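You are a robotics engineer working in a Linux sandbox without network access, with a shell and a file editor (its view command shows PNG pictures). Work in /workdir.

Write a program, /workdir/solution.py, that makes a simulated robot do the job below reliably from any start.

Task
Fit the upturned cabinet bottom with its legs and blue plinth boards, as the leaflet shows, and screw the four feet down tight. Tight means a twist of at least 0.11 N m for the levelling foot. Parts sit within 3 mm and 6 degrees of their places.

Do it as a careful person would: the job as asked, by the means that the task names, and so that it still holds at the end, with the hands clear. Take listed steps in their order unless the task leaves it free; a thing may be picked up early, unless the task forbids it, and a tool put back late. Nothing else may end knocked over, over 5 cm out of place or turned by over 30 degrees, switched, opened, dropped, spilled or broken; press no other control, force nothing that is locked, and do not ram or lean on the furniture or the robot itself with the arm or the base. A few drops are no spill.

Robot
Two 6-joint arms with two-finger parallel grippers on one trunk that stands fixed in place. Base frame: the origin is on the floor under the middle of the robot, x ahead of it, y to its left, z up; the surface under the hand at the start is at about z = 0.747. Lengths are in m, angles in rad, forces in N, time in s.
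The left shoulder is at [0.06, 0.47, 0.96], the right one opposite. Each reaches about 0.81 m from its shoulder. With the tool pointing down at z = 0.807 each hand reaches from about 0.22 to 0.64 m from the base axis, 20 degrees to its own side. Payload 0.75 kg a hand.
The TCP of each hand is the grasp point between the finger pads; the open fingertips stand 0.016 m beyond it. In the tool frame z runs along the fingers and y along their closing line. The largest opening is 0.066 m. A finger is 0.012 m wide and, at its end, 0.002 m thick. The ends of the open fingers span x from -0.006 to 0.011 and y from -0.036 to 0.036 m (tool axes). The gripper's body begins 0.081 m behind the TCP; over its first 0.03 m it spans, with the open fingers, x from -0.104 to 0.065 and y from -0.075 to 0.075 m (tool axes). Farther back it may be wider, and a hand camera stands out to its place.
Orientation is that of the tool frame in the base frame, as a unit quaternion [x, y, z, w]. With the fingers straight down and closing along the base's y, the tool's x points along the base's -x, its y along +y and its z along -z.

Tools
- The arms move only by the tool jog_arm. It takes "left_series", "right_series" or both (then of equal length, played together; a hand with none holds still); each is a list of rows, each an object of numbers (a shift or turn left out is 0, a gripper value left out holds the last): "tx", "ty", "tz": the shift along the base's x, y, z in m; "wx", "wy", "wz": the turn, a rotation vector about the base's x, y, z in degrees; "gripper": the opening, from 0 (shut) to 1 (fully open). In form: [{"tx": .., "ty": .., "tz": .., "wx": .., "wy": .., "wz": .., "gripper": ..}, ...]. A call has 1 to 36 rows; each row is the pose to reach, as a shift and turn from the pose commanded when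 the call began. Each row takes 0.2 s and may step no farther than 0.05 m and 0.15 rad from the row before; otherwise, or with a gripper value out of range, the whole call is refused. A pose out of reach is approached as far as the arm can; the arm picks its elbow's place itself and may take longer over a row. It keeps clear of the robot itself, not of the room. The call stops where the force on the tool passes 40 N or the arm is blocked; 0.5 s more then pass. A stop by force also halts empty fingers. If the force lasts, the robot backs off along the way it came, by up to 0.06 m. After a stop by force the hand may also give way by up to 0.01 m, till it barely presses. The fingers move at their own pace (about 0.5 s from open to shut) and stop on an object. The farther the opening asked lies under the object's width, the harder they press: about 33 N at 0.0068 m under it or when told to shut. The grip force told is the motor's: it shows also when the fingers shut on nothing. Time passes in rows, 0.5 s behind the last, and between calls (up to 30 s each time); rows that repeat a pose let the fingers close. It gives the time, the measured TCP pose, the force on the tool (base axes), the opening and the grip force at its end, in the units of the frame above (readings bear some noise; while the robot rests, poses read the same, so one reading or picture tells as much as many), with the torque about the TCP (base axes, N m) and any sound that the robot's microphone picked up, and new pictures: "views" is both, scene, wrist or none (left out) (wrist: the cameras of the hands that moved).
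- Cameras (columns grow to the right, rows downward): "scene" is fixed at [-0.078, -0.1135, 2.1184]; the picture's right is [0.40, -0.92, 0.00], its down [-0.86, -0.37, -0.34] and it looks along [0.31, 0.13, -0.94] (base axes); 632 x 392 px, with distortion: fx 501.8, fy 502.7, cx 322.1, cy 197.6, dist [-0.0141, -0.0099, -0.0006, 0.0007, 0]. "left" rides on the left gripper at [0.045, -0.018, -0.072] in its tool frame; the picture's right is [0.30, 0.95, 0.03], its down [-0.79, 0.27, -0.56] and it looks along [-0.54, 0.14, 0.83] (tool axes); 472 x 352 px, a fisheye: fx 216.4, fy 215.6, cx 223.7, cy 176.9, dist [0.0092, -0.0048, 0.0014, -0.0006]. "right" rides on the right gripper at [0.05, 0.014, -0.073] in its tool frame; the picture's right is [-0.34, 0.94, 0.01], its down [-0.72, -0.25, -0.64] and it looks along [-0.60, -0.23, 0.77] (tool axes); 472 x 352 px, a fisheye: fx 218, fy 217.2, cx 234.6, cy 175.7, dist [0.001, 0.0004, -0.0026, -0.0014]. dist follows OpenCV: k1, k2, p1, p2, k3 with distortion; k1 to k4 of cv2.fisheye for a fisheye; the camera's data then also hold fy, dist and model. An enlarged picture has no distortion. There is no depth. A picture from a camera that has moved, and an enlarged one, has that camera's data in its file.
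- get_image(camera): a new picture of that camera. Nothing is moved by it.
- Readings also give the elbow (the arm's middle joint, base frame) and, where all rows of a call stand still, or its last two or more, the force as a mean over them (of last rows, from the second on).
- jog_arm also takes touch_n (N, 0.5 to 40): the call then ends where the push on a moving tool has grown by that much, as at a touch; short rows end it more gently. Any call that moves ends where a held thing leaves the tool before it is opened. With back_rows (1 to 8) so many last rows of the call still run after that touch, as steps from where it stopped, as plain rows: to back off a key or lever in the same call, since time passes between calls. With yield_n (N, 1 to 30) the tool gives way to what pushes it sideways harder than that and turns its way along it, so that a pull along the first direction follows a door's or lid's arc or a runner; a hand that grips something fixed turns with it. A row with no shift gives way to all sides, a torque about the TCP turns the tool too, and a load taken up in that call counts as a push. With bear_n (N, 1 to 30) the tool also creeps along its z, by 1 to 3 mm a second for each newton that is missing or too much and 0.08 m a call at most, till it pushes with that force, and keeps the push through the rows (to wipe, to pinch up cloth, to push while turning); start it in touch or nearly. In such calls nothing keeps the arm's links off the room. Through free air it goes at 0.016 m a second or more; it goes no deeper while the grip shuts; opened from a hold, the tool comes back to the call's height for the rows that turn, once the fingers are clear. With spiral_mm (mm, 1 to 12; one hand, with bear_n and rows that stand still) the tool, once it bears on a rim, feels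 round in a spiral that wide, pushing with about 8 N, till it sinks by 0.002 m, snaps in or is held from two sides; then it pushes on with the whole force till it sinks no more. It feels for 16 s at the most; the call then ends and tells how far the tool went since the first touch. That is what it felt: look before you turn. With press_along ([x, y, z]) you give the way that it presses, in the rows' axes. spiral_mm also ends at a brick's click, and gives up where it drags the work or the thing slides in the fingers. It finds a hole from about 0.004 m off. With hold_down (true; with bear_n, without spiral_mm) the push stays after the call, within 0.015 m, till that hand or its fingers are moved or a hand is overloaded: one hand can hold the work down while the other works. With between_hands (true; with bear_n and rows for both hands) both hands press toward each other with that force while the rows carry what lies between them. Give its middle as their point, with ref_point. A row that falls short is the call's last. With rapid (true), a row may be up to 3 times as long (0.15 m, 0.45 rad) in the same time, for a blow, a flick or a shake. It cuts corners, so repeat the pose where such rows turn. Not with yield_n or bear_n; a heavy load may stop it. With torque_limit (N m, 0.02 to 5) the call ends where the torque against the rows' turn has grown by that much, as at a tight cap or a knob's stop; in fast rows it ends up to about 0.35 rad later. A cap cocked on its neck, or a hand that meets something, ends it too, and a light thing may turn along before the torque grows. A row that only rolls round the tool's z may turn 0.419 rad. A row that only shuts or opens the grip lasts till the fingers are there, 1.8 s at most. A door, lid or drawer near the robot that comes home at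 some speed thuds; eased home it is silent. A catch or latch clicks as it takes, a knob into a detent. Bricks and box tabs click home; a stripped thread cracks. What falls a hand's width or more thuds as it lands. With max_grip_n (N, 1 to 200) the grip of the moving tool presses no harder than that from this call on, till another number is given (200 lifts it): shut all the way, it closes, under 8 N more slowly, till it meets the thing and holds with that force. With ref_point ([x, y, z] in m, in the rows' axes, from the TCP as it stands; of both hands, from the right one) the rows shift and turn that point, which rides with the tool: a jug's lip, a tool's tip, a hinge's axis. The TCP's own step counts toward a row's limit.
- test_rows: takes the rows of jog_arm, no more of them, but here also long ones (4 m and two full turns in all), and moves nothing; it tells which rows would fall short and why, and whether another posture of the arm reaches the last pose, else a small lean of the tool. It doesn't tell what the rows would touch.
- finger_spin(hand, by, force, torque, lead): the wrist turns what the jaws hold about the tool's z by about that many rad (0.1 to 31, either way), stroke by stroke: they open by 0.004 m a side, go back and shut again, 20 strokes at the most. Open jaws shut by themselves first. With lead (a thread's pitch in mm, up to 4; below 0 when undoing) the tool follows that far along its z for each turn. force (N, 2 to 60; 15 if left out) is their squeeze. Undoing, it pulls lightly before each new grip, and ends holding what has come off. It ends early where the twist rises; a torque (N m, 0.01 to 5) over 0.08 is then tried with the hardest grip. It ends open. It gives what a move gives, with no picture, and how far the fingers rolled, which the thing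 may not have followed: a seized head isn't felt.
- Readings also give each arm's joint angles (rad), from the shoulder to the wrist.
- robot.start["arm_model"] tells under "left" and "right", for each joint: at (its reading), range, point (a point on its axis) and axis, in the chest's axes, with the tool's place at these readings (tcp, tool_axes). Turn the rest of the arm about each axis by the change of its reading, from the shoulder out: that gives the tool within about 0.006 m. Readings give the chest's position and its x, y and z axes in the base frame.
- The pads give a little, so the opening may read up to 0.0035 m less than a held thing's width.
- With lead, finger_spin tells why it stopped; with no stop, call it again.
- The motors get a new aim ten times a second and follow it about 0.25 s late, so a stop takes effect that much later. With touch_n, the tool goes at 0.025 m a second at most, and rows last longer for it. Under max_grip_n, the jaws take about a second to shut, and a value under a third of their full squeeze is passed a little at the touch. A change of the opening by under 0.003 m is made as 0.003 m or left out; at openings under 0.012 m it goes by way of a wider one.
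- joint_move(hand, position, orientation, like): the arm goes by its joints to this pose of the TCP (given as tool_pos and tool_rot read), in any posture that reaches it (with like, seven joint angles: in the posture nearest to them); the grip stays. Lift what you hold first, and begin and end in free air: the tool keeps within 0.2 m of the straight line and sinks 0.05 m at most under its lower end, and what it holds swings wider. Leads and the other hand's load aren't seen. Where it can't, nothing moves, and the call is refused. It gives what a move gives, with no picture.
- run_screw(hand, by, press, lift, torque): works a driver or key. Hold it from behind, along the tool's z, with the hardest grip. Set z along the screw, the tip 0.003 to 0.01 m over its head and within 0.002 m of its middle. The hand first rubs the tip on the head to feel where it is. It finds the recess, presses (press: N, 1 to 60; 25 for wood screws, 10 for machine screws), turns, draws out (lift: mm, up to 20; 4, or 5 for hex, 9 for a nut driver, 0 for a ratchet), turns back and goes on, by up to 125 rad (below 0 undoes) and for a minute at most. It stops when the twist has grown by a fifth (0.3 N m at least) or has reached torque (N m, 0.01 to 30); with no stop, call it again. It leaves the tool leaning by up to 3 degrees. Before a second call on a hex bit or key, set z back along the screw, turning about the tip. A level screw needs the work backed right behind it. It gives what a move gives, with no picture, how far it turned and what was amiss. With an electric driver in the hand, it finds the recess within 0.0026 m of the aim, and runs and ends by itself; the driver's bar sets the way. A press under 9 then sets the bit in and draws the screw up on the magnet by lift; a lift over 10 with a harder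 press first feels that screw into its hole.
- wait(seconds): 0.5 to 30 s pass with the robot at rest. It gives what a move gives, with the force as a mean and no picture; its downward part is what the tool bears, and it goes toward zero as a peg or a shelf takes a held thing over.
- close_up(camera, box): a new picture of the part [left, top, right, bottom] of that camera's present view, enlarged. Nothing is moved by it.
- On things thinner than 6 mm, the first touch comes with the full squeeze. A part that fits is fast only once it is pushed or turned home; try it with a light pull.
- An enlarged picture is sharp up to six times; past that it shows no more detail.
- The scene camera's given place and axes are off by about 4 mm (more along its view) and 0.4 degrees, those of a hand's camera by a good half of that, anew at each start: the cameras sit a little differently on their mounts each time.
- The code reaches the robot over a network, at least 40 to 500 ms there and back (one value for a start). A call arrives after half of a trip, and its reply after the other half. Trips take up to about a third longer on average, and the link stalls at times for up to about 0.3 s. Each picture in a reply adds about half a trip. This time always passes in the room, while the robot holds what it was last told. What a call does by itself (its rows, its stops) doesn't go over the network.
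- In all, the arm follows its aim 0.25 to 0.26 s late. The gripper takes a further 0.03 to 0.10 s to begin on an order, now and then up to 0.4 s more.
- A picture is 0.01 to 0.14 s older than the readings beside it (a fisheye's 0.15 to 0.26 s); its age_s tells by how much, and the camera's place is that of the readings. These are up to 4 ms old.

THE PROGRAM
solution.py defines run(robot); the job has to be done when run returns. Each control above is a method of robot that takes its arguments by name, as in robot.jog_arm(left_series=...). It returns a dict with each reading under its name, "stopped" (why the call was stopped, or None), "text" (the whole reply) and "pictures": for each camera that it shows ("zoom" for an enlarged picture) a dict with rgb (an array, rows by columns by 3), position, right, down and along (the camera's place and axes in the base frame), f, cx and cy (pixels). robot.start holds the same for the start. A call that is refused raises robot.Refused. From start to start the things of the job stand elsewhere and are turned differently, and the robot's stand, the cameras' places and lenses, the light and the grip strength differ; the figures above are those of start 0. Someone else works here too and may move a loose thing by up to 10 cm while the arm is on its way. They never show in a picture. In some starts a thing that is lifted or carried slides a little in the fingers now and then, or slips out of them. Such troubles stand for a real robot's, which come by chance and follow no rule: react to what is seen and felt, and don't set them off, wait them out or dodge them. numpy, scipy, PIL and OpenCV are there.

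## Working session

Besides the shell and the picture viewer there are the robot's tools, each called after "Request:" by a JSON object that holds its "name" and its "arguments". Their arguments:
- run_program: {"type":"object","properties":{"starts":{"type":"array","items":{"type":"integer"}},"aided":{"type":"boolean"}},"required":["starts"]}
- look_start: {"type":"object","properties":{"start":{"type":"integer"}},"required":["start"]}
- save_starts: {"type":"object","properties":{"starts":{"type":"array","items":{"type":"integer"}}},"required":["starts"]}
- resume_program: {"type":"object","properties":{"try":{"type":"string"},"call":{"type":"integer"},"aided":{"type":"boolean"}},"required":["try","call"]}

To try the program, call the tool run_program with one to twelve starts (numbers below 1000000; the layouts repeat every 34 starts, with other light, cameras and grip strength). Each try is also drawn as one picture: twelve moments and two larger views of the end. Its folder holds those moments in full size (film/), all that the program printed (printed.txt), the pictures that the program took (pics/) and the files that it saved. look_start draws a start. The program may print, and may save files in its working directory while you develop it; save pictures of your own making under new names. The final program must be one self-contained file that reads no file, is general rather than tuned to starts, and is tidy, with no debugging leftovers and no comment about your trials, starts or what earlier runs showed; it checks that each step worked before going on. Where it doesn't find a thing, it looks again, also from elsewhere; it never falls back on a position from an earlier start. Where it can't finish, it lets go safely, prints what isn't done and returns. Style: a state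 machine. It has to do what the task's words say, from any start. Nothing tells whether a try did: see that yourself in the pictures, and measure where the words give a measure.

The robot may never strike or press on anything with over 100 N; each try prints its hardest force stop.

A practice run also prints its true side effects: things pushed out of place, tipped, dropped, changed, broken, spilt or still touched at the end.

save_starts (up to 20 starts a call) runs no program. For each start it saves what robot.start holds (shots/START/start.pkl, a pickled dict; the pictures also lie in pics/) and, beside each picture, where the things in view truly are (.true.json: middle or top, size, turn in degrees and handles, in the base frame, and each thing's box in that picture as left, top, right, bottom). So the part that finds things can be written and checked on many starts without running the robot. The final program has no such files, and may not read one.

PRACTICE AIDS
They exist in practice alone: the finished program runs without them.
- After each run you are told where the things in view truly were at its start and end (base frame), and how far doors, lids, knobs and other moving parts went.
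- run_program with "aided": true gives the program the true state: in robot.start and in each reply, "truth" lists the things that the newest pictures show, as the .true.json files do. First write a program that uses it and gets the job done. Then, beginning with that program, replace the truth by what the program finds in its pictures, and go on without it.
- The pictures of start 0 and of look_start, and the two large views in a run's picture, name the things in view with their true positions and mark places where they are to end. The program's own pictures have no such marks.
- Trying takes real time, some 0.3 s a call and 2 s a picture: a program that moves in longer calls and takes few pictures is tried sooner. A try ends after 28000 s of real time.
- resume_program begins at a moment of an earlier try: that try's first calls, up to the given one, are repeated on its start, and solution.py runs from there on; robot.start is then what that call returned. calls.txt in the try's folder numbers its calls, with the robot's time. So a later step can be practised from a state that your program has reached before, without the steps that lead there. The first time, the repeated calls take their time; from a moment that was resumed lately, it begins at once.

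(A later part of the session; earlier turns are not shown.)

```bash
cd /workdir && cat src/a_geom.py src/b_shapes.py
```

```text
import functools
import itertools

import cv2
import numpy as np
from scipy.spatial.transform import Rotation

MM = 1e-3
DEG = np.pi / 180
X, Y, Z = np.eye(3)


# ---------------------------------------------------------------- geometry

def rot(vector):
    return Rotation.from_rotvec(vector).as_matrix()


def rotvec(matrix):
    return Rotation.from_matrix(matrix).as_rotvec()


def norm(v):
    return np.sqrt(np.einsum('...i,...i', v, v))


def unit(v):
    return v / (norm(v)[..., None] + 1e-12)


def pose(R=np.eye(3), t=(0, 0, 0)):
    """Rigid transform(s) as 4 x 4 matrices."""
    R, t = np.asarray(R, float), np.asarray(t, float)
    T = np.zeros(np.broadcast_shapes(R.shape[:-2], t.shape[:-1]) + (4, 4))
    T[..., :3, :3], T[..., :3, 3], T[..., 3, 3] = R, t, 1
    return T


def shift(t):
    return pose(t=t)


def turn(vector):
    return pose(rot(vector))


def inv(T):
    R = np.swapaxes(T[..., :3, :3], -1, -2)
    return pose(R, -(R @ T[..., :3, 3:])[..., 0])


def apply(T, points):
    return points @ np.swapaxes(T[..., :3, :3], -1, -2) + T[..., None, :3, 3]


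def at(T, point):
    return T[..., :3, :3] @ np.asarray(point, float) + T[..., :3, 3]


def nudge(T, step, pivot=None):
    """T shifted by step[:3] and turned by step[3:] about the pivot (world axes)."""
    step = np.asarray(step, float)
    pivot = T[..., :3, 3] if pivot is None else pivot
    Q = rot(step[..., 3:])
    arm = (Q @ (T[..., :3, 3] - pivot)[..., None])[..., 0]
    return pose(Q @ T[..., :3, :3], pivot + arm + step[..., :3])


def gap(A, B, pivot=None):
    """The step for which nudge(A, step, pivot) is B."""
    pivot = A[..., :3, 3] if pivot is None else pivot
    D = B @ inv(A)
    moved = (D[..., :3, :3] @ pivot[..., None])[..., 0] + D[..., :3, 3]
    return np.concatenate([moved - pivot, rotvec(D[..., :3, :3])], -1)


def covariance(shifts, turns, axes=np.eye(3)):
    """Of a step with these standard deviations along and about the given axes."""
    root = np.kron(np.eye(2), axes) * np.r_[np.broadcast_to(shifts, 3), np.broadcast_to(turns, 3)]
    return root @ root.T


def angle_between(a, b):
    return np.arccos(np.clip((unit(a) * unit(b)).sum(-1), -1, 1))


def heading(v):
    return np.arctan2(v[..., 1], v[..., 0])


def wrap(angle, period=2 * np.pi):
    return (angle + period / 2) % period - period / 2


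def all_ways(count):
    """Directions spread evenly over the sphere."""
    i = np.arange(count) + 0.5
    z, a = 1 - 2 * i / count, i * np.pi * (3 - 5 ** 0.5)
    return np.c_[np.sqrt(1 - z * z) * np.cos(a), np.sqrt(1 - z * z) * np.sin(a), z]


class Solids:
    """Boxes and upright cylinders, each given by a pose and half sizes."""

    def __init__(self, T=(), half=(), is_round=()):
        self.T = np.reshape(np.asarray(T, float), (-1, 4, 4))
        self.half = np.reshape(np.asarray(half, float), (-1, 3))
        self.is_round = np.asarray(is_round, bool)

    @staticmethod
    def box(low, high, is_round=False):
        low, high = np.asarray(low, float), np.asarray(high, float)
        return Solids(shift((low + high) / 2), abs(high - low) / 2, [is_round])

    def __add__(self, other):
        return Solids(np.r_[self.T, other.T], np.r_[self.half, other.half],
                      np.r_[self.is_round, other.is_round])

    def __len__(self):
        return len(self.half)

    def moved(self, T):
        return Solids(T @ self.T, self.half, self.is_round)

    def scaled(self, k):
        return Solids(pose(self.T[:, :3, :3], self.T[:, :3, 3] * k), self.half * k, self.is_round)

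    def near(self, point, radius):
        keep = self.distances(np.reshape(point, (1, 3)))[:, 0] < radius
        return Solids(self.T[keep], self.half[keep], self.is_round[keep])

    def distances(self, points):
        """Signed distance of every point from every solid."""
        p = apply(inv(self.T), points)
        d = abs(p) - self.half[:, None]
        r = self.is_round
        d[r, :, 0] = np.hypot(p[r, :, 0], p[r, :, 1]) - self.half[r, :1]
        d[r, :, 1] = -1
        return norm(np.maximum(d, 0)) + np.minimum(d.max(-1), 0)

    def distance(self, points):
        if not len(self):
            return np.ones(points.shape[:-1])
        return self.distances(points.reshape(-1, 3)).min(0).reshape(points.shape[:-1])

    def hide(self, eye, points):
        """Which of the points lie behind a solid, as seen from the eye."""
        if not len(self):
            return np.zeros(len(points), bool)
        back = inv(self.T)
        e = apply(back, eye[None])
        d = apply(back, points) - e
        d[abs(d) < 1e-9] = 1e-9
        h = self.half[:, None]
        a, b = (-h - e) / d, (h - e) / d
        enter, leave = np.minimum(a, b), np.maximum(a, b)
        r = self.is_round
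        if r.any():
            dd = (d[r, :, :2] ** 2).sum(-1)
            mid = -(d[r, :, :2] * e[r, :, :2]).sum(-1) / dd
            disc = mid ** 2 - ((e[r, :, :2] ** 2).sum(-1) - h[r, :, 0] ** 2) / dd
            root = np.where(disc > 0, np.sqrt(abs(disc)), -1)
            enter[r, :, :2], leave[r, :, :2] = (mid - root)[..., None], (mid + root)[..., None]
        enter, leave = enter.max(-1), leave.min(-1)
        return ((enter < leave) & (leave > 0) & (enter < 1)).any(0)


# ---------------------------------------------------------------- models of the kit

DARK, GREY, BLUE, PLY, WHITE, ANY = range(6)

# The kit's proportions in millimetres. Its true size is measured at run time.
DIM = dict(
    panel_x=135.15, panel_y=88.2, panel_z=16.0, leg_x=75.0, leg_y=38.15, dowel_x=16.0, hole_r=3.93,
    flange_x=22.95, flange_y=19.98, flange_z=3.8, cup=16.8, cup_in=13.46, cup_z=26.0, floor_z=4.0,
    dowel_r=3.6, dowel_z=10.0,
    leg=12.88, leg_z=69.85, bore_r=8.3,
    foot_r=21.03, lobe=0.62, foot_z=11.8, disc_r=14.73, stem_r=7.0, stem_z=14.1,
    long_x=126.75, board=5.98, board_z=69.7, groove_x=112.1, groove=6.5, groove_y=2.1,
    collar_y=30.08, collar=17.18, collar_in=13.91, collar_low=37.9, collar_high=49.6,
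    short_x=64.95)
LOBES = 14

# The turns about its x axis, in degrees, with which a part lies on level ground when it doesn't stand.
LYING = dict(socket=(-98, -30, 30, 98, 180), leg=(90, 180), foot=(45, 90, 180), long=(-44, 90), short=(90,))


class Shape:
    """A rigid model: its solids, points along its edges and points on its faces.

    An edge row holds point, tangent, the normals of the two faces and whether it
    only shows as an outline. A face row holds point, normal and material."""

    def __init__(self, solids=Solids(), edges=np.zeros((0, 13)), faces=np.zeros((0, 7))):
        self.solids, self.edges, self.faces = solids, edges, faces

    def __add__(self, other):
        return Shape(self.solids + other.solids, np.r_[self.edges, other.edges],
                     np.r_[self.faces, other.faces])

    def moved(self, T):
        edges, faces = self.edges.copy(), self.faces.copy()
        for rows, count in ((edges, 4), (faces, 2)):
            for i in range(count):
                rows[:, 3 * i:3 * i + 3] = rows[:, 3 * i:3 * i + 3] @ T[:3, :3].T
            rows[:, :3] += T[:3, 3]
        return Shape(self.solids.moved(T), edges, faces)

    def scaled(self, k):
        edges, faces = self.edges.copy(), self.faces.copy()
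        edges[:, :3] *= k
        faces[:, :3] *= k
        return Shape(self.solids.scaled(k), edges, faces)

    def fused(self):
        """Without the edges and faces that vanish where the solids meet."""
        p, a, b = self.edges[:, :3], self.edges[:, 6:9], self.edges[:, 9:12]
        filled = [self.solids.distance(p + 0.2 * (i * a + j * b)) < 0
                  for i, j in ((1, 1), (1, -1), (-1, 1))]
        square = abs(a).max(1) * abs(b).max(1) - abs((a * b).sum(1)) > 0.999
        keep = ~square | ~np.any(filled, 0)
        free = self.solids.distance(self.faces[:, :3] + 0.3 * self.faces[:, 3:6]) > 0
        return Shape(self.solids, self.edges[keep], self.faces[free])

    def middle(self):
        return (self.faces[:, :3].min(0) + self.faces[:, :3].max(0)) / 2

    def flip(self):
        """The turn that swaps top and bottom."""
        return nudge(pose(), np.r_[0, 0, 0, np.pi * X], self.middle)

    def points(self):
        return np.r_[self.edges[:, :3], self.faces[:, :3]]

    def corners(self):
        return self.points[np.unique((self.points @ all_ways(60).T).argmax(0))]


def rows_of(*columns):
    count = len(columns[0])
    return np.hstack([np.broadcast_to(np.asarray(c, float), (count, np.shape(c)[-1] if np.ndim(c) else 1))
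                      for c in columns])


def spaced(a, b, pitch):
    n = max(1, round(abs(b - a) / pitch))
    return a + (b - a) * (np.arange(n) + 0.5) / n


def block(low, high, paint, pitch=2.3):
    """A box; paint gives one material, or those of its -x, +x, -y, +y, -z and +z faces."""
    ends = np.sort([low, high], 0).T
    paint = np.broadcast_to(paint, 6)
    axes = np.eye(3)
    edges, faces = [], []
    for i, j, k in ((0, 1, 2), (1, 2, 0), (2, 0, 1)):
        for a, b in itertools.product((0, 1), repeat=2):
            p = np.outer(spaced(*ends[i], pitch), axes[i]) + ends[j, a] * axes[j] + ends[k, b] * axes[k]
            edges.append(rows_of(p, axes[i], (2 * a - 1) * axes[j], (2 * b - 1) * axes[k], 0))
        for a in (0, 1):
            p = np.array([ends[i, a] * axes[i] + u * axes[j] + v * axes[k]
                          for u in spaced(*ends[j], 2.4 * pitch) for v in spaced(*ends[k], 2.4 * pitch)])
            faces.append(rows_of(p, (2 * a - 1) * axes[i], paint[2 * i + a]))
    return Shape(Solids.box(low, high), np.vstack(edges), np.vstack(faces))


def frame(centre, outer, inner, z0, z1, paint):
    """Four walls round a square opening."""
    walls = Shape()
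    for s in (-1, 1):
        walls += block((s * inner, -outer, z0), (s * outer, outer, z1), paint)
        walls += block((-inner, s * inner, z0), (inner, s * outer, z1), paint)
    return walls.moved(shift(centre))


def outline(radius, count):
    """Points, tangents and outward normals of a closed curve round the z axis."""
    a = (np.arange(count) + 0.5) * 2 * np.pi / count

    def curve(t):
        return np.c_[np.cos(t), np.sin(t), 0 * t] * np.reshape(radius(t) if callable(radius) else radius, (-1, 1))
    tangent = unit(curve(a + 1e-4) - curve(a - 1e-4))
    return curve(a), tangent, np.cross(tangent, Z)


def circle(radius, z, count=24):
    """The edge of a hole or of a patch in a face that looks up."""
    p, tangent, _ = outline(radius, count)
    return Shape(edges=rows_of(p + z * Z, tangent, Z, Z, 0))


def patch(radii, z, normal, paint):
    p = np.vstack([outline(r, max(3, round(1.3 * r)))[0] for r in radii])
    return Shape(faces=rows_of(p + z * Z, normal, paint))


def drum(radius, core, z0, z1, count, rims):
    """The dark side of a cylinder, with a rim at the ends named in rims (-1, 1)."""
    p, tangent, normal = outline(radius, count)
    edges = [rows_of(p + (z1 if s > 0 else z0) * Z, tangent, normal, s * Z, 0) for s in rims]
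    before, after = unit(normal + np.roll(normal, 1, 0)), unit(normal + np.roll(normal, -1, 0))
    edges += [rows_of(p + z * Z, Z, before, after, 1) for z in spaced(z0, z1, 2.3)]
    faces = [rows_of(p[::3] + z * Z, normal[::3], DARK) for z in spaced(z0, z1, 6)]
    return Shape(Solids.box((-core, -core, z0), (core, core, z1), True), np.vstack(edges), np.vstack(faces))


def build_shapes(d):
    """All parts in millimetres, each with its origin on the face that it sits on."""
    panel = block((-d['panel_x'], -d['panel_y'], -d['panel_z']), (d['panel_x'], d['panel_y'], 0),
                  [ANY] * 5 + [WHITE], 4)
    panel.edges = panel.edges[panel.edges[:, 2] > -0.01]
    for i, j, k in itertools.product((-1, 1), repeat=3):
        panel += circle(d['hole_r'], 0, 16).moved(shift((i * d['leg_x'] + k * d['dowel_x'], j * d['leg_y'], 0)))

    socket = block((-d['flange_x'], -d['flange_y'], 0), (d['flange_x'], d['flange_y'], d['flange_z']), DARK)
    socket = (socket + frame((0, 0, 0), d['cup'], d['cup_in'], d['flange_z'], d['cup_z'], DARK)).fused()
    for s in (-1, 1):
        dowel = drum(d['dowel_r'], d['dowel_r'], -d['dowel_z'] + 2, 0, 18, ())
        socket += (dowel + patch([1], -d['dowel_z'], -Z, DARK)).moved(shift(s * d['dowel_x'] * X))

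    leg = block((-d['leg'], -d['leg'], 0), (d['leg'], d['leg'], d['leg_z']), GREY)
    leg.faces = leg.faces[(leg.faces[:, 5] < 0.5) | (norm(leg.faces[:, :2]) > d['bore_r'] + 2)]
    leg += circle(d['bore_r'], d['leg_z']) + patch([2, 4, 5], d['leg_z'], Z, DARK)

    foot = drum(lambda a: d['foot_r'] + d['lobe'] * np.cos(LOBES * a), d['foot_r'] - d['lobe'],
                0, d['foot_z'], 6 * LOBES, (-1, 1))
    foot += drum(d['stem_r'], d['stem_r'], -d['stem_z'], 0, 24, (-1,)) + circle(d['disc_r'], d['foot_z'], 40)
    foot += patch([3, 7, 11], d['foot_z'], Z, GREY) + patch([16], d['foot_z'], Z, DARK)
    foot += patch([11, 16], 0, -Z, DARK) + patch([4], -d['stem_z'], -Z, DARK)

    t, top, paint = d['board'], d['board_z'], [PLY, PLY, BLUE, ANY, PLY, PLY]
    near, far = d['groove_x'] - d['groove'], d['groove_x'] + d['groove']
    long = block((-d['long_x'], -t, 0), (d['long_x'], d['groove_y'], top), paint, 4)
    for x0, x1 in ((-d['long_x'], -far), (-near, near), (far, d['long_x'])):
        long += block((x0, d['groove_y'], 0), (x1, t, top), paint, 4)
    for s in (-1, 1):
        x, y = s * d['leg_x'], d['collar_y']
        long += frame((x, y, 0), d['collar'], d['collar_in'], d['collar_low'], d['collar_high'], DARK)
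        long += block((x - d['collar'], t, d['collar_low']), (x + d['collar'], y - d['collar'], d['collar_high']), DARK)

    short = block((-d['short_x'], -t, 0), (d['short_x'], t, top), [PLY, PLY, BLUE, BLUE, PLY, PLY], 3)
    return dict(panel=panel, socket=socket, leg=leg, foot=foot, long=long.fused(), short=short)


MAT_Z, TABLE_Z = -16, -27.5

# Where the kit board holds a part that doesn't stand well: in the tray's pockets and between the rails.
NESTS = dict(socket=[(x, 144, -5) for x in range(-120, 121, 15)],
             foot=[(-199.5, y, 1.5) for y in (-63.5, 2.5, 68.5, 134.5)] + [(x, 144, -2) for x in range(-120, 121, 40)])
TRAY_LANDS = [(-199.5, y, -2) for y in (-30.5, 35.5, 101.5)]


def kit_fittings():
    """The kit board with its trays and pegs, in the panel's frame (+y toward the robot)."""
    boxes = [(-380, 380, -140, 190, MAT_Z), (-135, 135, -88, 88, 0),
             (-144, 144, 127, 135, -5), (-144, 144, 153, 161, -5),
             (-221, -179, -86, 162, -2), (-288, -256, -89, 160, 2)]
    boxes += [(i * 110, i * 146, j * 63, j * 99, -2) for i in (-1, 1) for j in (-1, 1)]
    boxes += [(x - 4, x + 4, y - 8, y + 8, 8) for x in (-329, -350) for y in (135, 66, -25, -94)]
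    boxes += [(x - 5, x + 5, y - 8, y + 8, 16) for x in (212, 232, 302, 322) for y in (130, -65)]
    return sum((Solids.box((x0, y0, TABLE_Z), (x1, y1, top)) for x0, x1, y0, y1, top in boxes), Solids())
```

```bash
cd /workdir && cat src/g_find.py
```

```text
# ---------------------------------------------------------------- finding the panel and the parts

def find_panel(view, shape, level):
    """The panel's pose: a pale rectangle with its holes, sought in the picture as seen from above."""
    pitch, k = 3 * MM, shape.solids.half[0, 0] / DIM['panel_x']
    x, y = np.meshgrid(np.arange(0.05, 0.9, pitch), np.arange(-0.5, 0.7, pitch), indexing='ij')
    ground = np.stack([x, y, np.full_like(x, level)], -1)
    uv = view.project(ground)
    valid = (view.usable(uv) & (view.sample(view.hidden_by(view.fingers).astype(np.float32), uv) == 0)).astype(np.float32)
    top = view.sample(view.tone, uv)
    pale = np.log(np.maximum(1.5 * top.min(-1) - 0.5 * top.max(-1), 0) + 30)
    cells = np.stack(np.meshgrid(*[np.arange(-62, 63) * pitch / k] * 2, indexing='ij'), -1)

    def mean(image, region):
        region = region.astype(np.float32) / region.sum()
        share = cv2.filter2D(valid, -1, region, borderType=cv2.BORDER_CONSTANT)
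        return cv2.filter2D(image * valid, -1, region, borderType=cv2.BORDER_CONSTANT) / np.maximum(share, 0.01), share

    yaws = np.arange(0, 180, 3) * DEG
    scores = []
    for yaw in yaws:
        outside = (abs(cells @ rot(yaw * Z)[:2, :2]) - [DIM['panel_x'], DIM['panel_y']]).max(-1)
        inner, shown = mean(pale, outside < -16)
        scatter = np.sqrt(np.maximum(mean(pale ** 2, outside < -16)[0] - inner ** 2, 0))
        border, share = mean(pale, (outside > 4) & (outside < 24))
        scores.append(np.where(np.minimum(share, shown) > 0.55, (inner - border) / (scatter + 0.1), -1))
    best, which = np.max(scores, 0), np.argmax(scores, 0)
    peaks = np.argwhere(best == cv2.dilate(best, np.ones((15, 15))))
    peaks = peaks[np.argsort(-best[tuple(peaks.T)])[:3]]
    spread = covariance([10 * MM, 10 * MM, 15 * MM], [0.05, 0.05, 0.04])
    fits = [search(shape, pose(rot(yaws[which[i, j]] * Z), ground[i, j]), [view], spread, tries=20000)
            for i, j in peaks if best[i, j] >= best.max() / 2]
    return max(fits, key=lambda fit: fit.score * min(1, fit.count / 200), default=Fit(pose()))


def find_leaflet(kit, views):
    """The leaflet that leans behind the kit, with a margin round it."""
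    def fit(half):
        sheet = block((-half, -1, 0), (half, 0, 290), ANY, 6)
        sheet.edges = sheet.edges[(sheet.edges[:, 1] > -0.5) & (sheet.edges[:, 2] < 250)]
        return search(sheet.scaled(MM), guess, views, spread, tries=8000, keep=4), half + 4
    guess = kit.P @ pose(rot(38 * DEG * X), np.array([0, -155, TABLE_Z]) * kit.k * MM)
    spread = covariance([40 * MM, 12 * MM, MM], [0.015, 0.003, 0.01], kit.P[:3, :3])
    best, half = max(map(fit, (200, 207, 214)), key=lambda pair: pair[0].score)
    return Solids.box((-half, -4, 0), (half, 0, 380)).scaled(MM).moved(best.T)


def bore_shows(kit, T, views, others):
    """Above zero where the views show a bore in the top of a leg with this pose, below where they show none."""
    rings = [outline(share * DIM['bore_r'], 12)[0] + DIM['leg_z'] * Z for share in (0.3, 0.6, 1.3)]
    points, verdict = apply(T, np.vstack(rings) * kit.k * MM), 0.0
    for view in views:
        sight, uv = view.eye - points.mean(0), view.project(points)
        clear = view.usable(uv) & ~(others + view.fingers).hide(view.eye, points)
        if unit(sight) @ T[:3, 2] > 0.3 and clear.mean() > 0.9:
            tones = view.sample(view.tone, uv).mean(1) + 10
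            contrast = np.quantile(abs(np.log(tones[:24] / np.median(tones[24:]))), 0.8)
            verdict += np.clip(contrast - 0.17, -0.1, 0.1) * (sight @ T[:3, 2]) / norm(sight) ** 3
    return verdict


# Brightness, blueness and greenness of each material, as logarithms against the kit board:
# on an upright face, on one that looks up, and their spread.
PAINTS = np.array([[(-0.95, 0.07, -0.050), (-0.45, 0.12, -0.070), (0.36, 0.10, 0.040)],
                   [(-0.20, 0.15, -0.060), (0.25, 0.21, -0.080), (0.25, 0.08, 0.035)],
                   [(-0.58, 0.43, -0.040), (-0.10, 0.52, -0.040), (0.28, 0.15, 0.045)],
                   [(-0.22, -0.16, -0.030), (0.55, -0.07, -0.060), (0.28, 0.10, 0.035)]])
WAYS = all_ways(200)


class Template:
    """What a part shows toward each direction: points on its edges, on its faces and just beside it."""

    def __init__(self, shape):
        self.middle = shape.middle
        self.materials = np.intersect1d(shape.faces[:, 6], range(4)).astype(int)
        solids, rng = shape.solids, np.random.default_rng(0)
        cloud = rng.uniform(shape.points.min(0), shape.points.max(0), (400, 3))
        self.core = cloud[solids.distance(cloud) < 0][:14]
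        grown = Solids(solids.T, solids.half + 2.5 * MM, solids.is_round)
        edges, faces, beside = [], [], []
        for way in WAYS:
            eye = self.middle + 0.4 * way
            shown = shape.edges[seen_edges(shape, pose(), eye), :6]
            runs = unit(np.cross(shown[:, 3:], way))
            edges.append(self.draw(shown, ((runs @ runs.T) ** 12).sum(1) ** -0.8, 96))
            shown = shape.faces[seen_faces(shape, pose(), eye)]
            faces.append(self.draw(shown, abs(shown[:, 3:6] @ way), 64))
            ring = (edges[-1][:, :3] + 6 * MM * unit(np.cross(rng.normal(size=(3, 96, 3)), way))).reshape(-1, 3)
            beside.append(thin(ring[~grown.hide(eye, 2 * ring - eye)], 24, True))
        self.edges, self.faces, self.beside = np.array(edges), np.array(faces), np.array(beside)

    @staticmethod
    def draw(rows, weights, count):
        return rows[np.searchsorted(np.cumsum(weights) / weights.sum(), (np.arange(count) + 0.5) / count)]


class Scout:
    """Seeks parts in views whose cameras are known, by their edges and colours."""

    CELL = 6 * MM
    WORTH = dict(long=2.2, short=1.2, leg=1.0, socket=0.9, foot=1.0)

    def __init__(self, kit, views, spot=None, radius=0.0):
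        self.kit, self.views, self.close = kit, views, spot is not None
        self.low, self.high = np.array([-0.56, -0.26, -0.03]), np.array([0.56, 0.3, 0.11])
        if self.close:
            self.low[:2], self.high[:2] = at(inv(kit.P), spot)[:2] + [[-radius], [radius]]
        self.rng = np.random.default_rng(len(views))
        self.free, self.paints = [], []
        for view in views:
            free = ~(view.blind | view.hidden_by(view.fingers))
            self.free.append(np.pad(free, 1))
            self.paints.append(np.pad(self.paint_maps(view, free), ((1, 1), (1, 1), (0, 2), (0, 0))))

    def paint_maps(self, view, free):
        """For each material, upright and looking up: the log odds that a pixel shows it."""
        uv = np.stack(np.indices(free.shape)[::-1], -1)
        x, y, _ = np.moveaxis(apply(inv(self.kit.P), view.on_level(uv, self.kit.point(0, 0, MAT_Z)[2])), -1, 0) / MM
        tone = np.log(view.tone + 5) @ np.array([[1 / 3, -1, -0.5], [1 / 3, 0, 1], [1 / 3, 1, -0.5]], np.float32)
        area = free & (abs(x) < 480) & (abs(y - 25) < 220)
        mat = tone[area & (abs(x) < 350) & (abs(y - 25) < 150) & ((abs(x) > 145) | (abs(y) > 100))]
        maps = np.zeros(free.shape + (4, 2), np.float32)
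        if len(mat) > 500:
            tone = tone - np.median(mat[mat[:, 2] > np.median(mat[:, 2])], 0) + [0, 0, 0.015]
            for material, up in np.ndindex(4, 2):
                like = np.exp(-0.5 * norm((tone - PAINTS[material, up]) / PAINTS[material, 2]) ** 2)
                maps[..., material, up] = np.log(0.1 + like / (like[area].mean() + 0.1 * like + 1e-3))
        return maps

    def explain(self, solids):
        """Takes the pixels that these solids cover out of the search."""
        for view, free in zip(self.views, self.free):
            free[1:-1, 1:-1] &= ~view.hidden_by(solids)

    def evidence(self, kind, poses, tolerance=1):
        """How well the views bear out a part at each pose; tolerance is in pixels."""
        template = self.kit.template(kind)
        total, seen = np.zeros((2, len(poses)))
        for view, free, paint in zip(self.views, self.free, self.paints):
            uv = view.project(at(poses, template.middle))
            index = np.flatnonzero((abs(uv - view.size / 2) < view.size / 2 + 20).all(1))
            T = poses[index]
            sight = at(inv(T), view.eye) - template.middle
            way, weight = (sight @ WAYS.T).argmax(1), np.minimum(0.4 / norm(sight), 1) ** 2
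            edges, faces, beside = (rows[way, ::tolerance] for rows in (template.edges, template.faces, template.beside))
            votes, cells = edge_votes(view, edges, T, tolerance)
            lines = ((votes - 0.36 - 0.05 * tolerance) * free[cells]).mean(1)
            seen[index] += weight * free[cells].mean(1)
            cells = view.cells(view.project(apply(T, faces[..., :3])))
            up = (faces[..., 3:6] * T[:, None, 2, :3]).sum(2) > 0.45
            colours = (paint[cells + (faces[..., 6].astype(int), up.astype(int))] * free[cells]).mean(1)
            cells = view.cells(view.project(apply(T, beside)))
            spill = (paint[cells][:, :, template.materials].max((2, 3), initial=0) * free[cells]).mean(1)
            total[index] += weight * np.maximum(5 * lines + 0.6 * colours - 0.8 * spill, -0.6)
        sunk = self.kit.depth_in_ground(apply(poses, self.kit.shapes[kind].corners)).max(1)
        return (2 * total / np.sqrt(seen + 0.5) - 0.6 * (poses[:, 2, 2] < 0.9999)
                - np.maximum(sunk - 3 * MM * tolerance, 0) / (5 * MM) - self.kit.letdowns_near(kind, poses))

    def seeds(self, kind, tilted, count):
        """Random poses of a part at rest, where the pictures show its colours."""
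        kit, template, rng = self.kit, self.kit.template(kind), self.rng
        grid = np.stack(np.meshgrid(*map(np.arange, self.low, self.high, [self.CELL] * 3), indexing='ij'), -1)
        points = apply(kit.P, grid.reshape(-1, 3))
        votes = -9.0 * kit.leaflet.hide(kit.point(0, 0, 400), points)
        for view, free, paint in zip(self.views, self.free, self.paints):
            odds = cv2.GaussianBlur(paint[:, :, template.materials].max((2, 3), initial=-1.5) * free, (0, 0), 2)
            votes += odds[view.cells(view.project(points))]
        votes = np.clip(votes, -3, 2.5).reshape(grid.shape[:3])
        weights = np.exp(np.minimum(votes[:, :, 2:12].max(2), 2.5)).ravel()
        n = 12 * count
        centres = grid[:, :, 0].reshape(-1, 3)[rng.choice(len(weights), n, p=weights / weights.sum())]
        tilts = rng.uniform(-np.pi, np.pi, (n, 1)) * np.eye(3)[rng.integers(1 + (kind == 'socket'), size=n)]
        tilts[::2] = np.outer(rng.choice(LYING[kind], n // 2) * DEG, X)
        R = rot(rng.uniform(-np.pi, np.pi, (n, 1)) * Z) @ rot(tilted * tilts)
        centres[:, 2] = rng.uniform(TABLE_Z, 0, n) * MM - (R[:, 2] @ (kit.shapes[kind].corners - template.middle).T).min(1)
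        poses = pose(R, centres - R @ template.middle)
        cells = np.clip(np.rint((apply(poses, template.core) - self.low) / self.CELL).astype(int), 0, np.array(votes.shape) - 1)
        scores = votes[tuple(cells.T)].mean(0)
        _, place = np.unique(np.rint(centres[:, :2] / 0.015) @ [1000, 1], return_inverse=True)
        order = np.lexsort((-scores, place))
        rank = np.arange(n) - np.searchsorted(place[order], place[order])
        return kit.P @ poses[order[np.argsort(rank / (0.002 * count) - scores[order])[:count]]]

    def distinct(self, kind, poses, scores, count, each):
        """The best poses, of which only so many may lie at one place."""
        order = np.argsort(-scores)[:10 * count + 3000]
        centres = at(poses[order], self.kit.shapes[kind].middle)
        chosen = []
        while len(order) and len(chosen) < count:
            near = norm(centres - centres[0]) < 0.02
            chosen += list(order[near][:each])
            order, centres = order[~near], centres[~near]
        return poses[chosen]

    def climb(self, kind, poses, rounds):
        """Improves poses by random steps; those that stand upright stay so."""
        shape = self.kit.shapes[kind]
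        swing = min(0.3, 0.012 / norm(shape.corners - shape.middle).max())
        scatter = np.array([1.5 * MM / swing, 5 * MM, 4 * MM, 0.3, swing, swing])
        for tolerance, size, count, each in rounds:
            poses = self.distinct(kind, poses, self.evidence(kind, poses, tolerance), count, each)
            steps = self.rng.normal(size=(24, len(poses), 6)) * scatter * size * (self.rng.random((24, len(poses), 6)) < 0.6)
            steps[:2] = 0
            steps[1, :, 5] = np.pi / 2
            steps[:, poses[:, 2, 2] > 0.9999, 3:5] = 0
            poses = (poses @ nudge(pose(), steps.reshape(-1, 6), shape.middle).reshape(24, -1, 4, 4)).reshape(-1, 4, 4)
        return self.distinct(kind, poses, self.evidence(kind, poses), 12, 1)

    def candidates(self, kind, tilted):
        in_slots = [shift(height * MM * Z) @ self.kit.homes(slot)[0] for slot in self.kit.slots
                    if slot.kind == kind and not slot.done for height in np.arange(0, slot.depth, 3)]
        return self.climb(kind, np.r_[self.seeds(kind, tilted, 30000 if tilted else 15000), in_slots],
                          ((3, 1, 200, 10), (2, 0.6, 100, 6), (2, 0.5, 60, 4), (1, 0.3, 40, 3), (1, 0.2, 24, 2)))

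    def polish(self, kind, T):
        """The best pose of a part that lies about here, upright or not."""
        middle = self.kit.shapes[kind].middle
        steps = self.rng.normal(size=(3000, 6)) * [5 * MM, 5 * MM, 8 * MM, 0.5, 0.5, 0.5]
        steps[1500:, 3:] = np.outer(self.rng.uniform(-np.pi, np.pi, 1500), T[:3, 0])
        rounds = ((2, 0.8, 20, 20), (1, 0.5, 12, 12)) + ((1, 0.3, 6, 6), (1, 0.15, 4, 4)) * 2
        best = np.array([self.climb(kind, poses, rounds)[0] for poses in (T[None], nudge(T, steps, at(T, middle)))])
        return best[self.evidence(kind, best).argmax()]

    def find(self, wanted):
        """Up to the wanted number of parts of each kind: the clear ones first, then those that lie askew."""
        wanted, found = dict(wanted), []
        for tilts, least in (((0,), 3.5), ((0, 1), 2.2)):
            pool = {kind: np.concatenate([self.candidates(kind, t) for t in tilts]) for kind in wanted if wanted[kind]}
            while any(wanted.values()):
                scores = {kind: self.evidence(kind, pool[kind]) for kind in wanted if wanted[kind]}
                scores = {kind: s for kind, s in scores.items() if s.max() > least}
                if not scores:
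                    break
                kind = max(scores, key=lambda kind: self.WORTH[kind] * scores[kind].max())
                T = self.polish(kind, pool[kind][scores[kind].argmax()])
                if kind == 'short' and T[2, 2] < 0:
                    T = T @ self.kit.shapes[kind].flip
                found.append(Part(kind, T, self.evidence(kind, T[None])[0], self.close))
                self.explain(self.kit.shapes[kind].solids.moved(T))
                wanted[kind] -= 1
        return found
```

```bash
cd /workdir && cat src/h_kit.py src/f_plan.py
```

```text
# ---------------------------------------------------------------- what is known of the work

class Part:
    """A loose part: its pose, the evidence on which it was found, and whether that was from near by."""

    def __init__(self, kind, T, evidence, inspected):
        self.kind, self.T, self.evidence, self.inspected = kind, T, evidence, inspected


class Slot:
    """Where a part belongs: its pose on the panel, how many turns of it fit, how deep it goes in,
    and the points of the part that enter first."""

    def __init__(self, name, kind, place, yaw, turns, depth, *leads):
        self.name, self.kind, self.turns = name, kind, turns
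        self.place, self.yaw, self.depth, self.leads = np.array(place, float), yaw, depth, np.array(leads, float)
        self.rise = 85 if kind in ('long', 'short') else depth + 25
        self.done = False
        self.moves = self.tries = self.twists = self.turned = 0


def list_slots():
    """The leaflet's steps in their order, each with its far row first."""
    d = DIM
    sides, rows = ((1, 'left'), (-1, 'right')), ((-1, 'far'), (1, 'near'))
    corners = [(f'{row} {side}', i * d['leg_x'], j * d['leg_y']) for j, row in rows for i, side in sides]
    leg_top = d['floor_z'] + d['leg_z']
    collars = [(i * d['leg_x'], d['collar_y'], d['collar_low']) for i, _ in sides]
    tongues = [(i * d['short_x'], 0, 0) for i, _ in sides]
    return ([Slot(n + ' socket', 'socket', (x, y, 0), 0, 2, d['dowel_z'], -d['dowel_z'] * Z) for n, x, y in corners]
            + [Slot(n + ' leg', 'leg', (x, y, d['floor_z']), 0, 4, d['cup_z'] - d['floor_z'], 0 * Z) for n, x, y in corners]
            + [Slot(n + ' long board', 'long', (0, j * (d['leg_y'] + d['collar_y']), 0), np.pi * (j > 0), 1,
                    leg_top - d['collar_low'], *collars) for j, n in rows]
            + [Slot(n + ' short board', 'short', (i * d['groove_x'], 0, 0), np.pi / 2, 2, d['board_z'], *tongues)
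               for i, n in sides]
            + [Slot(n + ' foot', 'foot', (x, y, leg_top), 0, 24, d['stem_z'], -d['stem_z'] * Z) for n, x, y in corners])


class Kit:
    """The panel's pose P, the kit's scale k, the slots and the loose parts.

    Letdowns note where a part was not found or could not be taken, and with which pose of the hand."""

    def __init__(self):
        self.models = build_shapes(DIM)
        self.slots, self.loose, self.letdowns, self.leaflet = list_slots(), [], [], Solids()
        self.settle(pose(), 0.96)

    def settle(self, P, k):
        self.P, self.k = P, k
        self.shapes = {kind: shape.scaled(k * MM) for kind, shape in self.models.items()}
        self.fittings = kit_fittings().scaled(k * MM).moved(P)
        self._templates, self._grasps = {}, {}

    def template(self, kind):
        if kind not in self._templates:
            self._templates[kind] = Template(self.shapes[kind])
        return self._templates[kind]

    def grasps(self, kind):
        if kind not in self._grasps:
            self._grasps[kind] = Grasps(kind, self.shapes[kind], self.k)
        return self._grasps[kind]

    def point(self, x, y, z=0):
        return at(self.P, np.array([x, y, z]) * self.k * MM)

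    def middle(self, part):
        return at(part.T, self.shapes[part.kind].middle)

    def homes(self, slot):
        """The poses in which a part is right in this slot."""
        yaws = slot.yaw + np.arange(slot.turns) * 2 * np.pi / slot.turns
        return self.P @ pose(rot(np.outer(yaws, Z)), slot.place * self.k * MM)

    def misfit(self, slot, T):
        """The step from the nearest right pose in a slot to this one."""
        homes = self.homes(slot)
        steps = gap(homes, T, at(homes, self.shapes[slot.kind].middle))
        return steps[norm(steps[:, 3:]).argmin()]

    def started(self, slot, part):
        """Whether a loose part stands in this slot, all the way or not."""
        step = self.misfit(slot, part.T)
        sway, mouth = np.array([13, slot.depth + 4] if slot.turned else [7, slot.depth - 2]) * self.k * MM
        return part.kind == slot.kind and norm(step[:2]) < sway and step[2] < mouth and norm(step[3:]) < 14 * DEG

    def slot_of(self, part):
        return next((slot for slot in self.slots if not slot.done and self.started(slot, part)), None)

    def on_panel(self, part):
        return (abs(at(inv(self.P), self.middle(part))[:2]) < self.shapes['panel'].solids.half[0, :2]).all()

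    def mate(self, point):
        """The slot of the fitted part that is nearest to a point, if one is near."""
        near = [(self.shapes[s.kind].solids.moved(self.homes(s)[0]).distance(point), s) for s in self.slots if s.done]
        return min(near + [(0.02, None)], key=lambda pair: pair[0])[1]

    def work(self, but=None, edged=('socket', 'leg', 'long', 'short')):
        """The panel with all that is fitted, as one shape that has the edges of these kinds only."""
        work = self.shapes['panel']
        for slot in self.slots:
            if slot.done and slot is not but:
                shape = self.shapes[slot.kind].moved(inv(self.P) @ self.homes(slot)[0])
                work += shape if slot.kind in edged else Shape(shape.solids)
        return work

    def loose_solids(self, but=None):
        return sum((self.shapes[p.kind].solids.moved(p.T) for p in self.loose if p is not but), Solids())

    def solids(self, but=None):
        return self.fittings + self.leaflet + self.work().solids.moved(self.P) + self.loose_solids(but)

    def terrain(self, but=None):
        return Terrain(self.solids(but), self.point(0, 0, TABLE_Z)[2])

    def depth_in_ground(self, points):
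        x, y, z = np.moveaxis(apply(inv(self.P), points), -1, 0) / (self.k * MM)
        return (np.where((abs(x) < 375) & (abs(y - 25) < 160), MAT_Z, TABLE_Z) - z) * MM

    def missing(self):
        """How many parts of each kind are needed but not found."""
        counts = {kind: 0 for kind in Scout.WORTH}
        for slot in self.slots:
            counts[slot.kind] += not slot.done
        for part in self.loose:
            counts[part.kind] -= 1
        return counts

    def letdowns_near(self, kind, poses):
        middles = at(poses, self.shapes[kind].middle)
        return sum(1.0 * (norm(middles - spot) < 0.02) for which, spot, _ in self.letdowns if which == kind)

    def shunning(self, tools):
        """Added costs for poses of the hand that are like one that has failed."""
        steps = [gap(tool, tools) for _, _, tool in self.letdowns]
        return sum(3.0 * ((norm(s[:, :3]) < 0.015) & (norm(s[:, 3:]) < 0.4)) for s in steps) + np.zeros(len(tools))


# ---------------------------------------------------------------- room to move, grasps and regrasps

FULL_TURN = np.arange(0, 360, 4) * DEG
PAD = np.array([3, 0, 7]) * MM


class Terrain:
    """A map of heights that tells how far points are from whatever stands on the table."""

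    CELL = 1.5 * MM
    CORNER = np.array([0.05, -0.75])
    RADII = np.array([0, 1, 2, 3, 4, 6, 8, 11]) * CELL

    def __init__(self, solids, ground):
        self.height = np.full((620, 1100), ground, np.float32)
        for T, half, is_round in zip(solids.T, solids.half, solids.is_round):
            extent = abs(T[:2, :3]) @ half
            low, high = self._cells(T[:2, 3] - extent), self._cells(T[:2, 3] + extent) + 1
            window = self.height[low[0]:high[0], low[1]:high[1]]
            xy = (np.stack(np.indices(window.shape), -1) + low) * self.CELL + self.CORNER
            p, up = (xy - T[:2, 3]) @ T[:2, :3], np.where(abs(T[2, :3]) < 1e-6, 1e-6, T[2, :3])
            a, b = (-half - 0.3 * MM - p) / up, (half + 0.3 * MM - p) / up
            top = np.maximum(a, b).min(-1)
            hit = np.minimum(a, b).max(-1) < top
            if is_round and abs(up[2]) > 0.98:
                hit &= norm(p[..., :2]) < half[0] + MM
            np.maximum(window, np.where(hit, top + T[2, 3], 0), out=window, casting='unsafe')
        sizes = np.rint(2 * self.RADII / self.CELL).astype(int) + 1
        self.grown = np.stack([cv2.dilate(self.height, cv2.getStructuringElement(cv2.MORPH_ELLIPSE, (n, n)))
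                               for n in sizes], -1)

    def _cells(self, xy):
        return np.clip(np.rint((xy - self.CORNER) / self.CELL).astype(int), 0, np.array(self.height.shape) - 1)

    def heights(self, points):
        ij = self._cells(points[..., :2])
        return self.grown[ij[..., 0], ij[..., 1]]

    def clearance(self, points):
        above = points[..., 2:].astype(np.float32) - self.heights(points)
        beside = np.sqrt((np.maximum(above, 0) ** 2 + self.RADII.astype(np.float32) ** 2).min(-1))
        return np.where(above[..., 0] < 0, above[..., 0], beside)


def hand_points(width):
    """Points on the fingers and the gripper's body, and the room that each of them needs."""
    points = []
    for z in np.array([16, 10, 3, -5, -14, -24, -35, -47, -60, -75]) * MM:
        x0, x1, thick = finger_section(max(z, -60 * MM))
        points += [(x, side * (width / 2 + y), z) for x in (x0, (x0 + x1) / 2, x1)
                   for y in (0, thick) for side in (-1, 1)]
    for x0, x1, y, z0, z1 in np.array([(-35, 35, 75, -111, -81), (-104, -35, 35, -150, -81),
                                       (35, 68, 33, -111, -59), (-38, 38, 38, -230, -150)]) * MM:
        xs, ys = (np.linspace(a, b, int((b - a) / 0.017) + 2) for a, b in ((x0, x1), (-y, y)))
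        points += [(a, b, z1) for a in xs for b in ys]
        points += [(a, b, z0) for a in (x0, x1) for b in (-y, 0, y)]
    points = np.array(points)
    return points, np.interp(-points[:, 2], [-0.016, 0.03, 0.07], [1.0 * MM, 2.0 * MM, 5 * MM])


def way_in(T):
    """The steepest way down that lies in the plane of the finger pads."""
    return unit(T[2, 1] * T[:3, 1] - Z)


class Grasps:
    """The ways to hold one kind of part: the tool's poses in the part's frame, and their costs."""

    def __init__(self, kind, shape, k):
        d, pad = DIM, np.array([2, 0, 12]) * MM if kind == 'foot' else PAD
        if kind == 'socket':
            width, axes, spots = 2 * d['cup'], (X, Y), [((0, 0, 17.5), 0)]
        elif kind == 'leg':
            width, axes, spots = 2 * d['leg'], (X, Y), [((0, 0, 54), 0), ((0, 0, 38), 0.5), ((0, 0, 17), 0.8)]
        elif kind == 'foot':
            width, spots = 2 * d['foot_r'], [((0, 0, 6), 0)]
            axes = [rot(i * np.pi / 12 * Z) @ X for i in range(12)]
        else:
            offsets = (0, 15, 30) if kind == 'short' else (0, 20, 40, 75, 105)
            width, axes = 2 * d['board'], (Y,)
            spots = [((s * x, 0, 53), (x / 45) ** 2) for x in offsets for s in ((-1, 1) if x else (1,))]
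        self.width = width * k * MM
        self.opening = min(self.width + 16 * MM, FULL_OPEN)
        poses, costs = [], []
        leans = np.arange(-180, 180, 7.5) if kind in ('socket', 'leg', 'foot') else np.arange(-60, 61, 7.5)
        for (spot, cost), axis, side, lean in itertools.product(spots, axes, (-1, 1), leans):
            R = np.c_[np.cross(side * axis, -Z), side * axis, -Z] @ rot(lean * DEG * Y)
            for shallow in range(1 + (abs(lean) > dict(socket=50, leg=25, foot=115).get(kind, 180))):
                poses.append(pose(R, np.array(spot) * k * MM - R @ (pad + shallow * 4.5 * MM * Z)))
                costs.append(cost + shallow)
        poses = np.array(poses)
        clear = shape.solids.distance(apply(poses, hand_points(self.width + 3 * MM)[0])).min(1) > 0.5 * MM
        self.poses, self.costs = poses[clear], np.array(costs)[clear]


def pose_costs(arm, tools, terrain, opening, rise=0.05):
    """How awkward it is for an arm to bring its open hand to each of these poses from so far above."""
    shape, tools = tools.shape[:-2], tools.reshape(-1, 4, 4)
    costs = np.full(len(tools), np.inf)
    lean = np.arccos(np.clip(-tools[:, 2, 2], -1, 1))
    index = np.flatnonzero((lean < 62 * DEG) & (abs(tools[:, 2, 1]) < 0.8)
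                           & (norm(arm.chain.wrist(tools) - arm.chain.shoulder) < arm.chain.reach + 0.03))
    if not len(index):
        return costs.reshape(shape)
    readings = arm.calibration.reading_for(tools[index], rounds=1)
    slack = np.minimum(arm.chain.slack(readings), arm.chain.slack(shift(rise * Z) @ readings) + 2 * MM)
    spin = arm.chain.angles(readings)[:, 5]
    index, spin, slack = index[slack > 0], spin[slack > 0], slack[slack > 0]
    points, needs = hand_points(opening)
    room = np.concatenate([np.zeros(0)] + [(terrain.clearance(apply(tools[index[i:i + 2000]], points)) - needs).min(1)
                                           for i in range(0, len(index), 2000)])
    costs[index] = np.where(room < 0, np.inf, (lean[index] / (30 * DEG)) ** 2 + 0.03 * spin ** 2
                            + 2 * np.maximum(1 - room / (4 * MM), 0) ** 2 + 2 * np.maximum(1 - slack / 0.015, 0) ** 2)
    return costs.reshape(shape)


class Move:
    """One arm takes a part with this grasp and puts it at the goal; final tells a place from a stop on the way.

    A grasp with a skew doesn't meet the part's faces squarely, so the part may turn in it."""

    def __init__(self, cost, arm, grasp, opening, goal, final, skew=0.0):
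        self.cost, self.arm, self.grasp, self.opening = cost, arm, grasp, opening
        self.goal, self.final, self.skew = goal, final, skew


def cost_table(arms, grasps, poses, terrain, opening, rise=0.05):
    """A row of costs for each pose of a part, with a column for each arm and grasp."""
    tools = poses[:, None] @ grasps.poses
    return np.hstack([pose_costs(arm, tools, terrain, opening, rise) + grasps.costs / 2 for arm in arms])


def onward_costs(ends, between, tolls):
    """For each stop, arm and grasp: the cost of getting a part to a goal once it is put down so.

    ends and between are the cost tables of the goals and of the stops."""
    remaining = np.full(len(between), np.inf)
    for _ in range(4):
        by_grasp = np.r_[ends, between + remaining[:, None]].min(0)
        remaining = (between + by_grasp).min(1) + tolls
    return between + remaining[:, None]


def sweep(T, axis, angles):
    """The poses that T passes in turning clockwise about the upright line through a point."""
    return nudge(T, np.outer(angles, np.r_[0, 0, 0, -Z]), axis)


def run_lengths(good):
    """For each place round a circle: how many good places follow one another from there on."""
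    return np.cumprod([np.roll(good, -i, 0) for i in range(len(good))], 0).sum(0)


def stroke_lengths(arm, tools, terrain, opening):
    """For each pose of a sweep: through how many of the poses the hand can turn on from there."""
    return run_lengths(np.isfinite(pose_costs(arm, tools, terrain, opening, 0.035)) & (arm.slack(tools) > 4 * MM))


def plan_stroke(arms, grasps, T, seat, terrain):
    """The grasp from which a foot that stands in its leg can be turned farthest."""
    moves, seat = [], pose(rot(heading(T[:3, 0]) * Z), seat[:3, 3])
    for arm, grasp in itertools.product(arms, grasps.poses[(grasps.poses[:, 0, 1] > 0.999) & (grasps.poses[:, 2, 2] < -0.5)]):
        tools = sweep(seat @ grasp, seat[:3, 3], FULL_TURN)
        lengths = stroke_lengths(arm, tools, terrain, grasps.opening)
        cost = (1 + (np.arccos(min(1, -grasp[2, 2])) / (40 * DEG)) ** 2) / lengths.max() if lengths.max() > 5 else np.inf
        moves.append(Move(cost, arm, inv(pose(T[:3, :3], seat[:3, 3])) @ tools[lengths.argmax()],
                          grasps.opening, seat, True))
    return min(moves, key=lambda move: move.cost)


def resting_places(kind, shape, P, k, terrain, tilt):
    """Free places where a part can be put down with this tilt, and the cost of using each."""
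    def spread_out(places, turns=12):
        spins = turn(np.outer(np.arange(turns) * 2 * np.pi / turns, Z))
        return (P @ shift(np.array(places) * k * MM)[:, None] @ spins).reshape(-1, 4, 4)
    places = list(itertools.product(range(-360, 361, 16), (-116, -60, -20, 0, 20, 60, 110, 145, 176), (0, MAT_Z)))
    grounds = spread_out(places + TRAY_LANDS * (kind == 'foot' and tilt > 0))
    R, points = rot(tilt * DEG * X), thin(shape.points, 120)
    turned = shape.points @ R.T
    low = turned[:, 2].min()
    sole = thin(shape.points[turned[:, 2] < low + 2.5 * MM], 16)
    poses = grounds @ pose(R, -R @ sole.mean(0) * [1, 1, 0] - low * Z)
    ground, body = grounds[:, 2, 3:], apply(poses, points)
    free = (terrain.heights(body)[..., 4] < np.maximum(body[..., 2] - 4 * MM, ground + MM)).all(1)
    borne = (terrain.heights(apply(poses, 1.3 * sole - 0.3 * sole.mean(0)))[..., 0] > ground - MM).all(1)
    poses = poses[free & borne]
    costs = np.full(len(poses), 4.0 if tilt else 3.0 + 3 * (kind in NESTS))
    if kind in NESTS and not tilt:
        nests = spread_out(NESTS[kind], 2 if kind == 'socket' else 8)
        nests = nests[(terrain.heights(apply(nests, points))[..., 4] < nests[:, 2, 3:] + 3 * MM).all(1)]
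        poses, costs = np.r_[poses, nests], np.r_[costs, np.full(len(nests), 3.0)]
    order = np.argsort(norm(poses[:, :2, 3] - [0.33, 0]) + np.random.default_rng(0).uniform(0, 0.25, len(poses)) + 0.05 * costs)
    return poses[order[:160]], costs[order[:160]]
```

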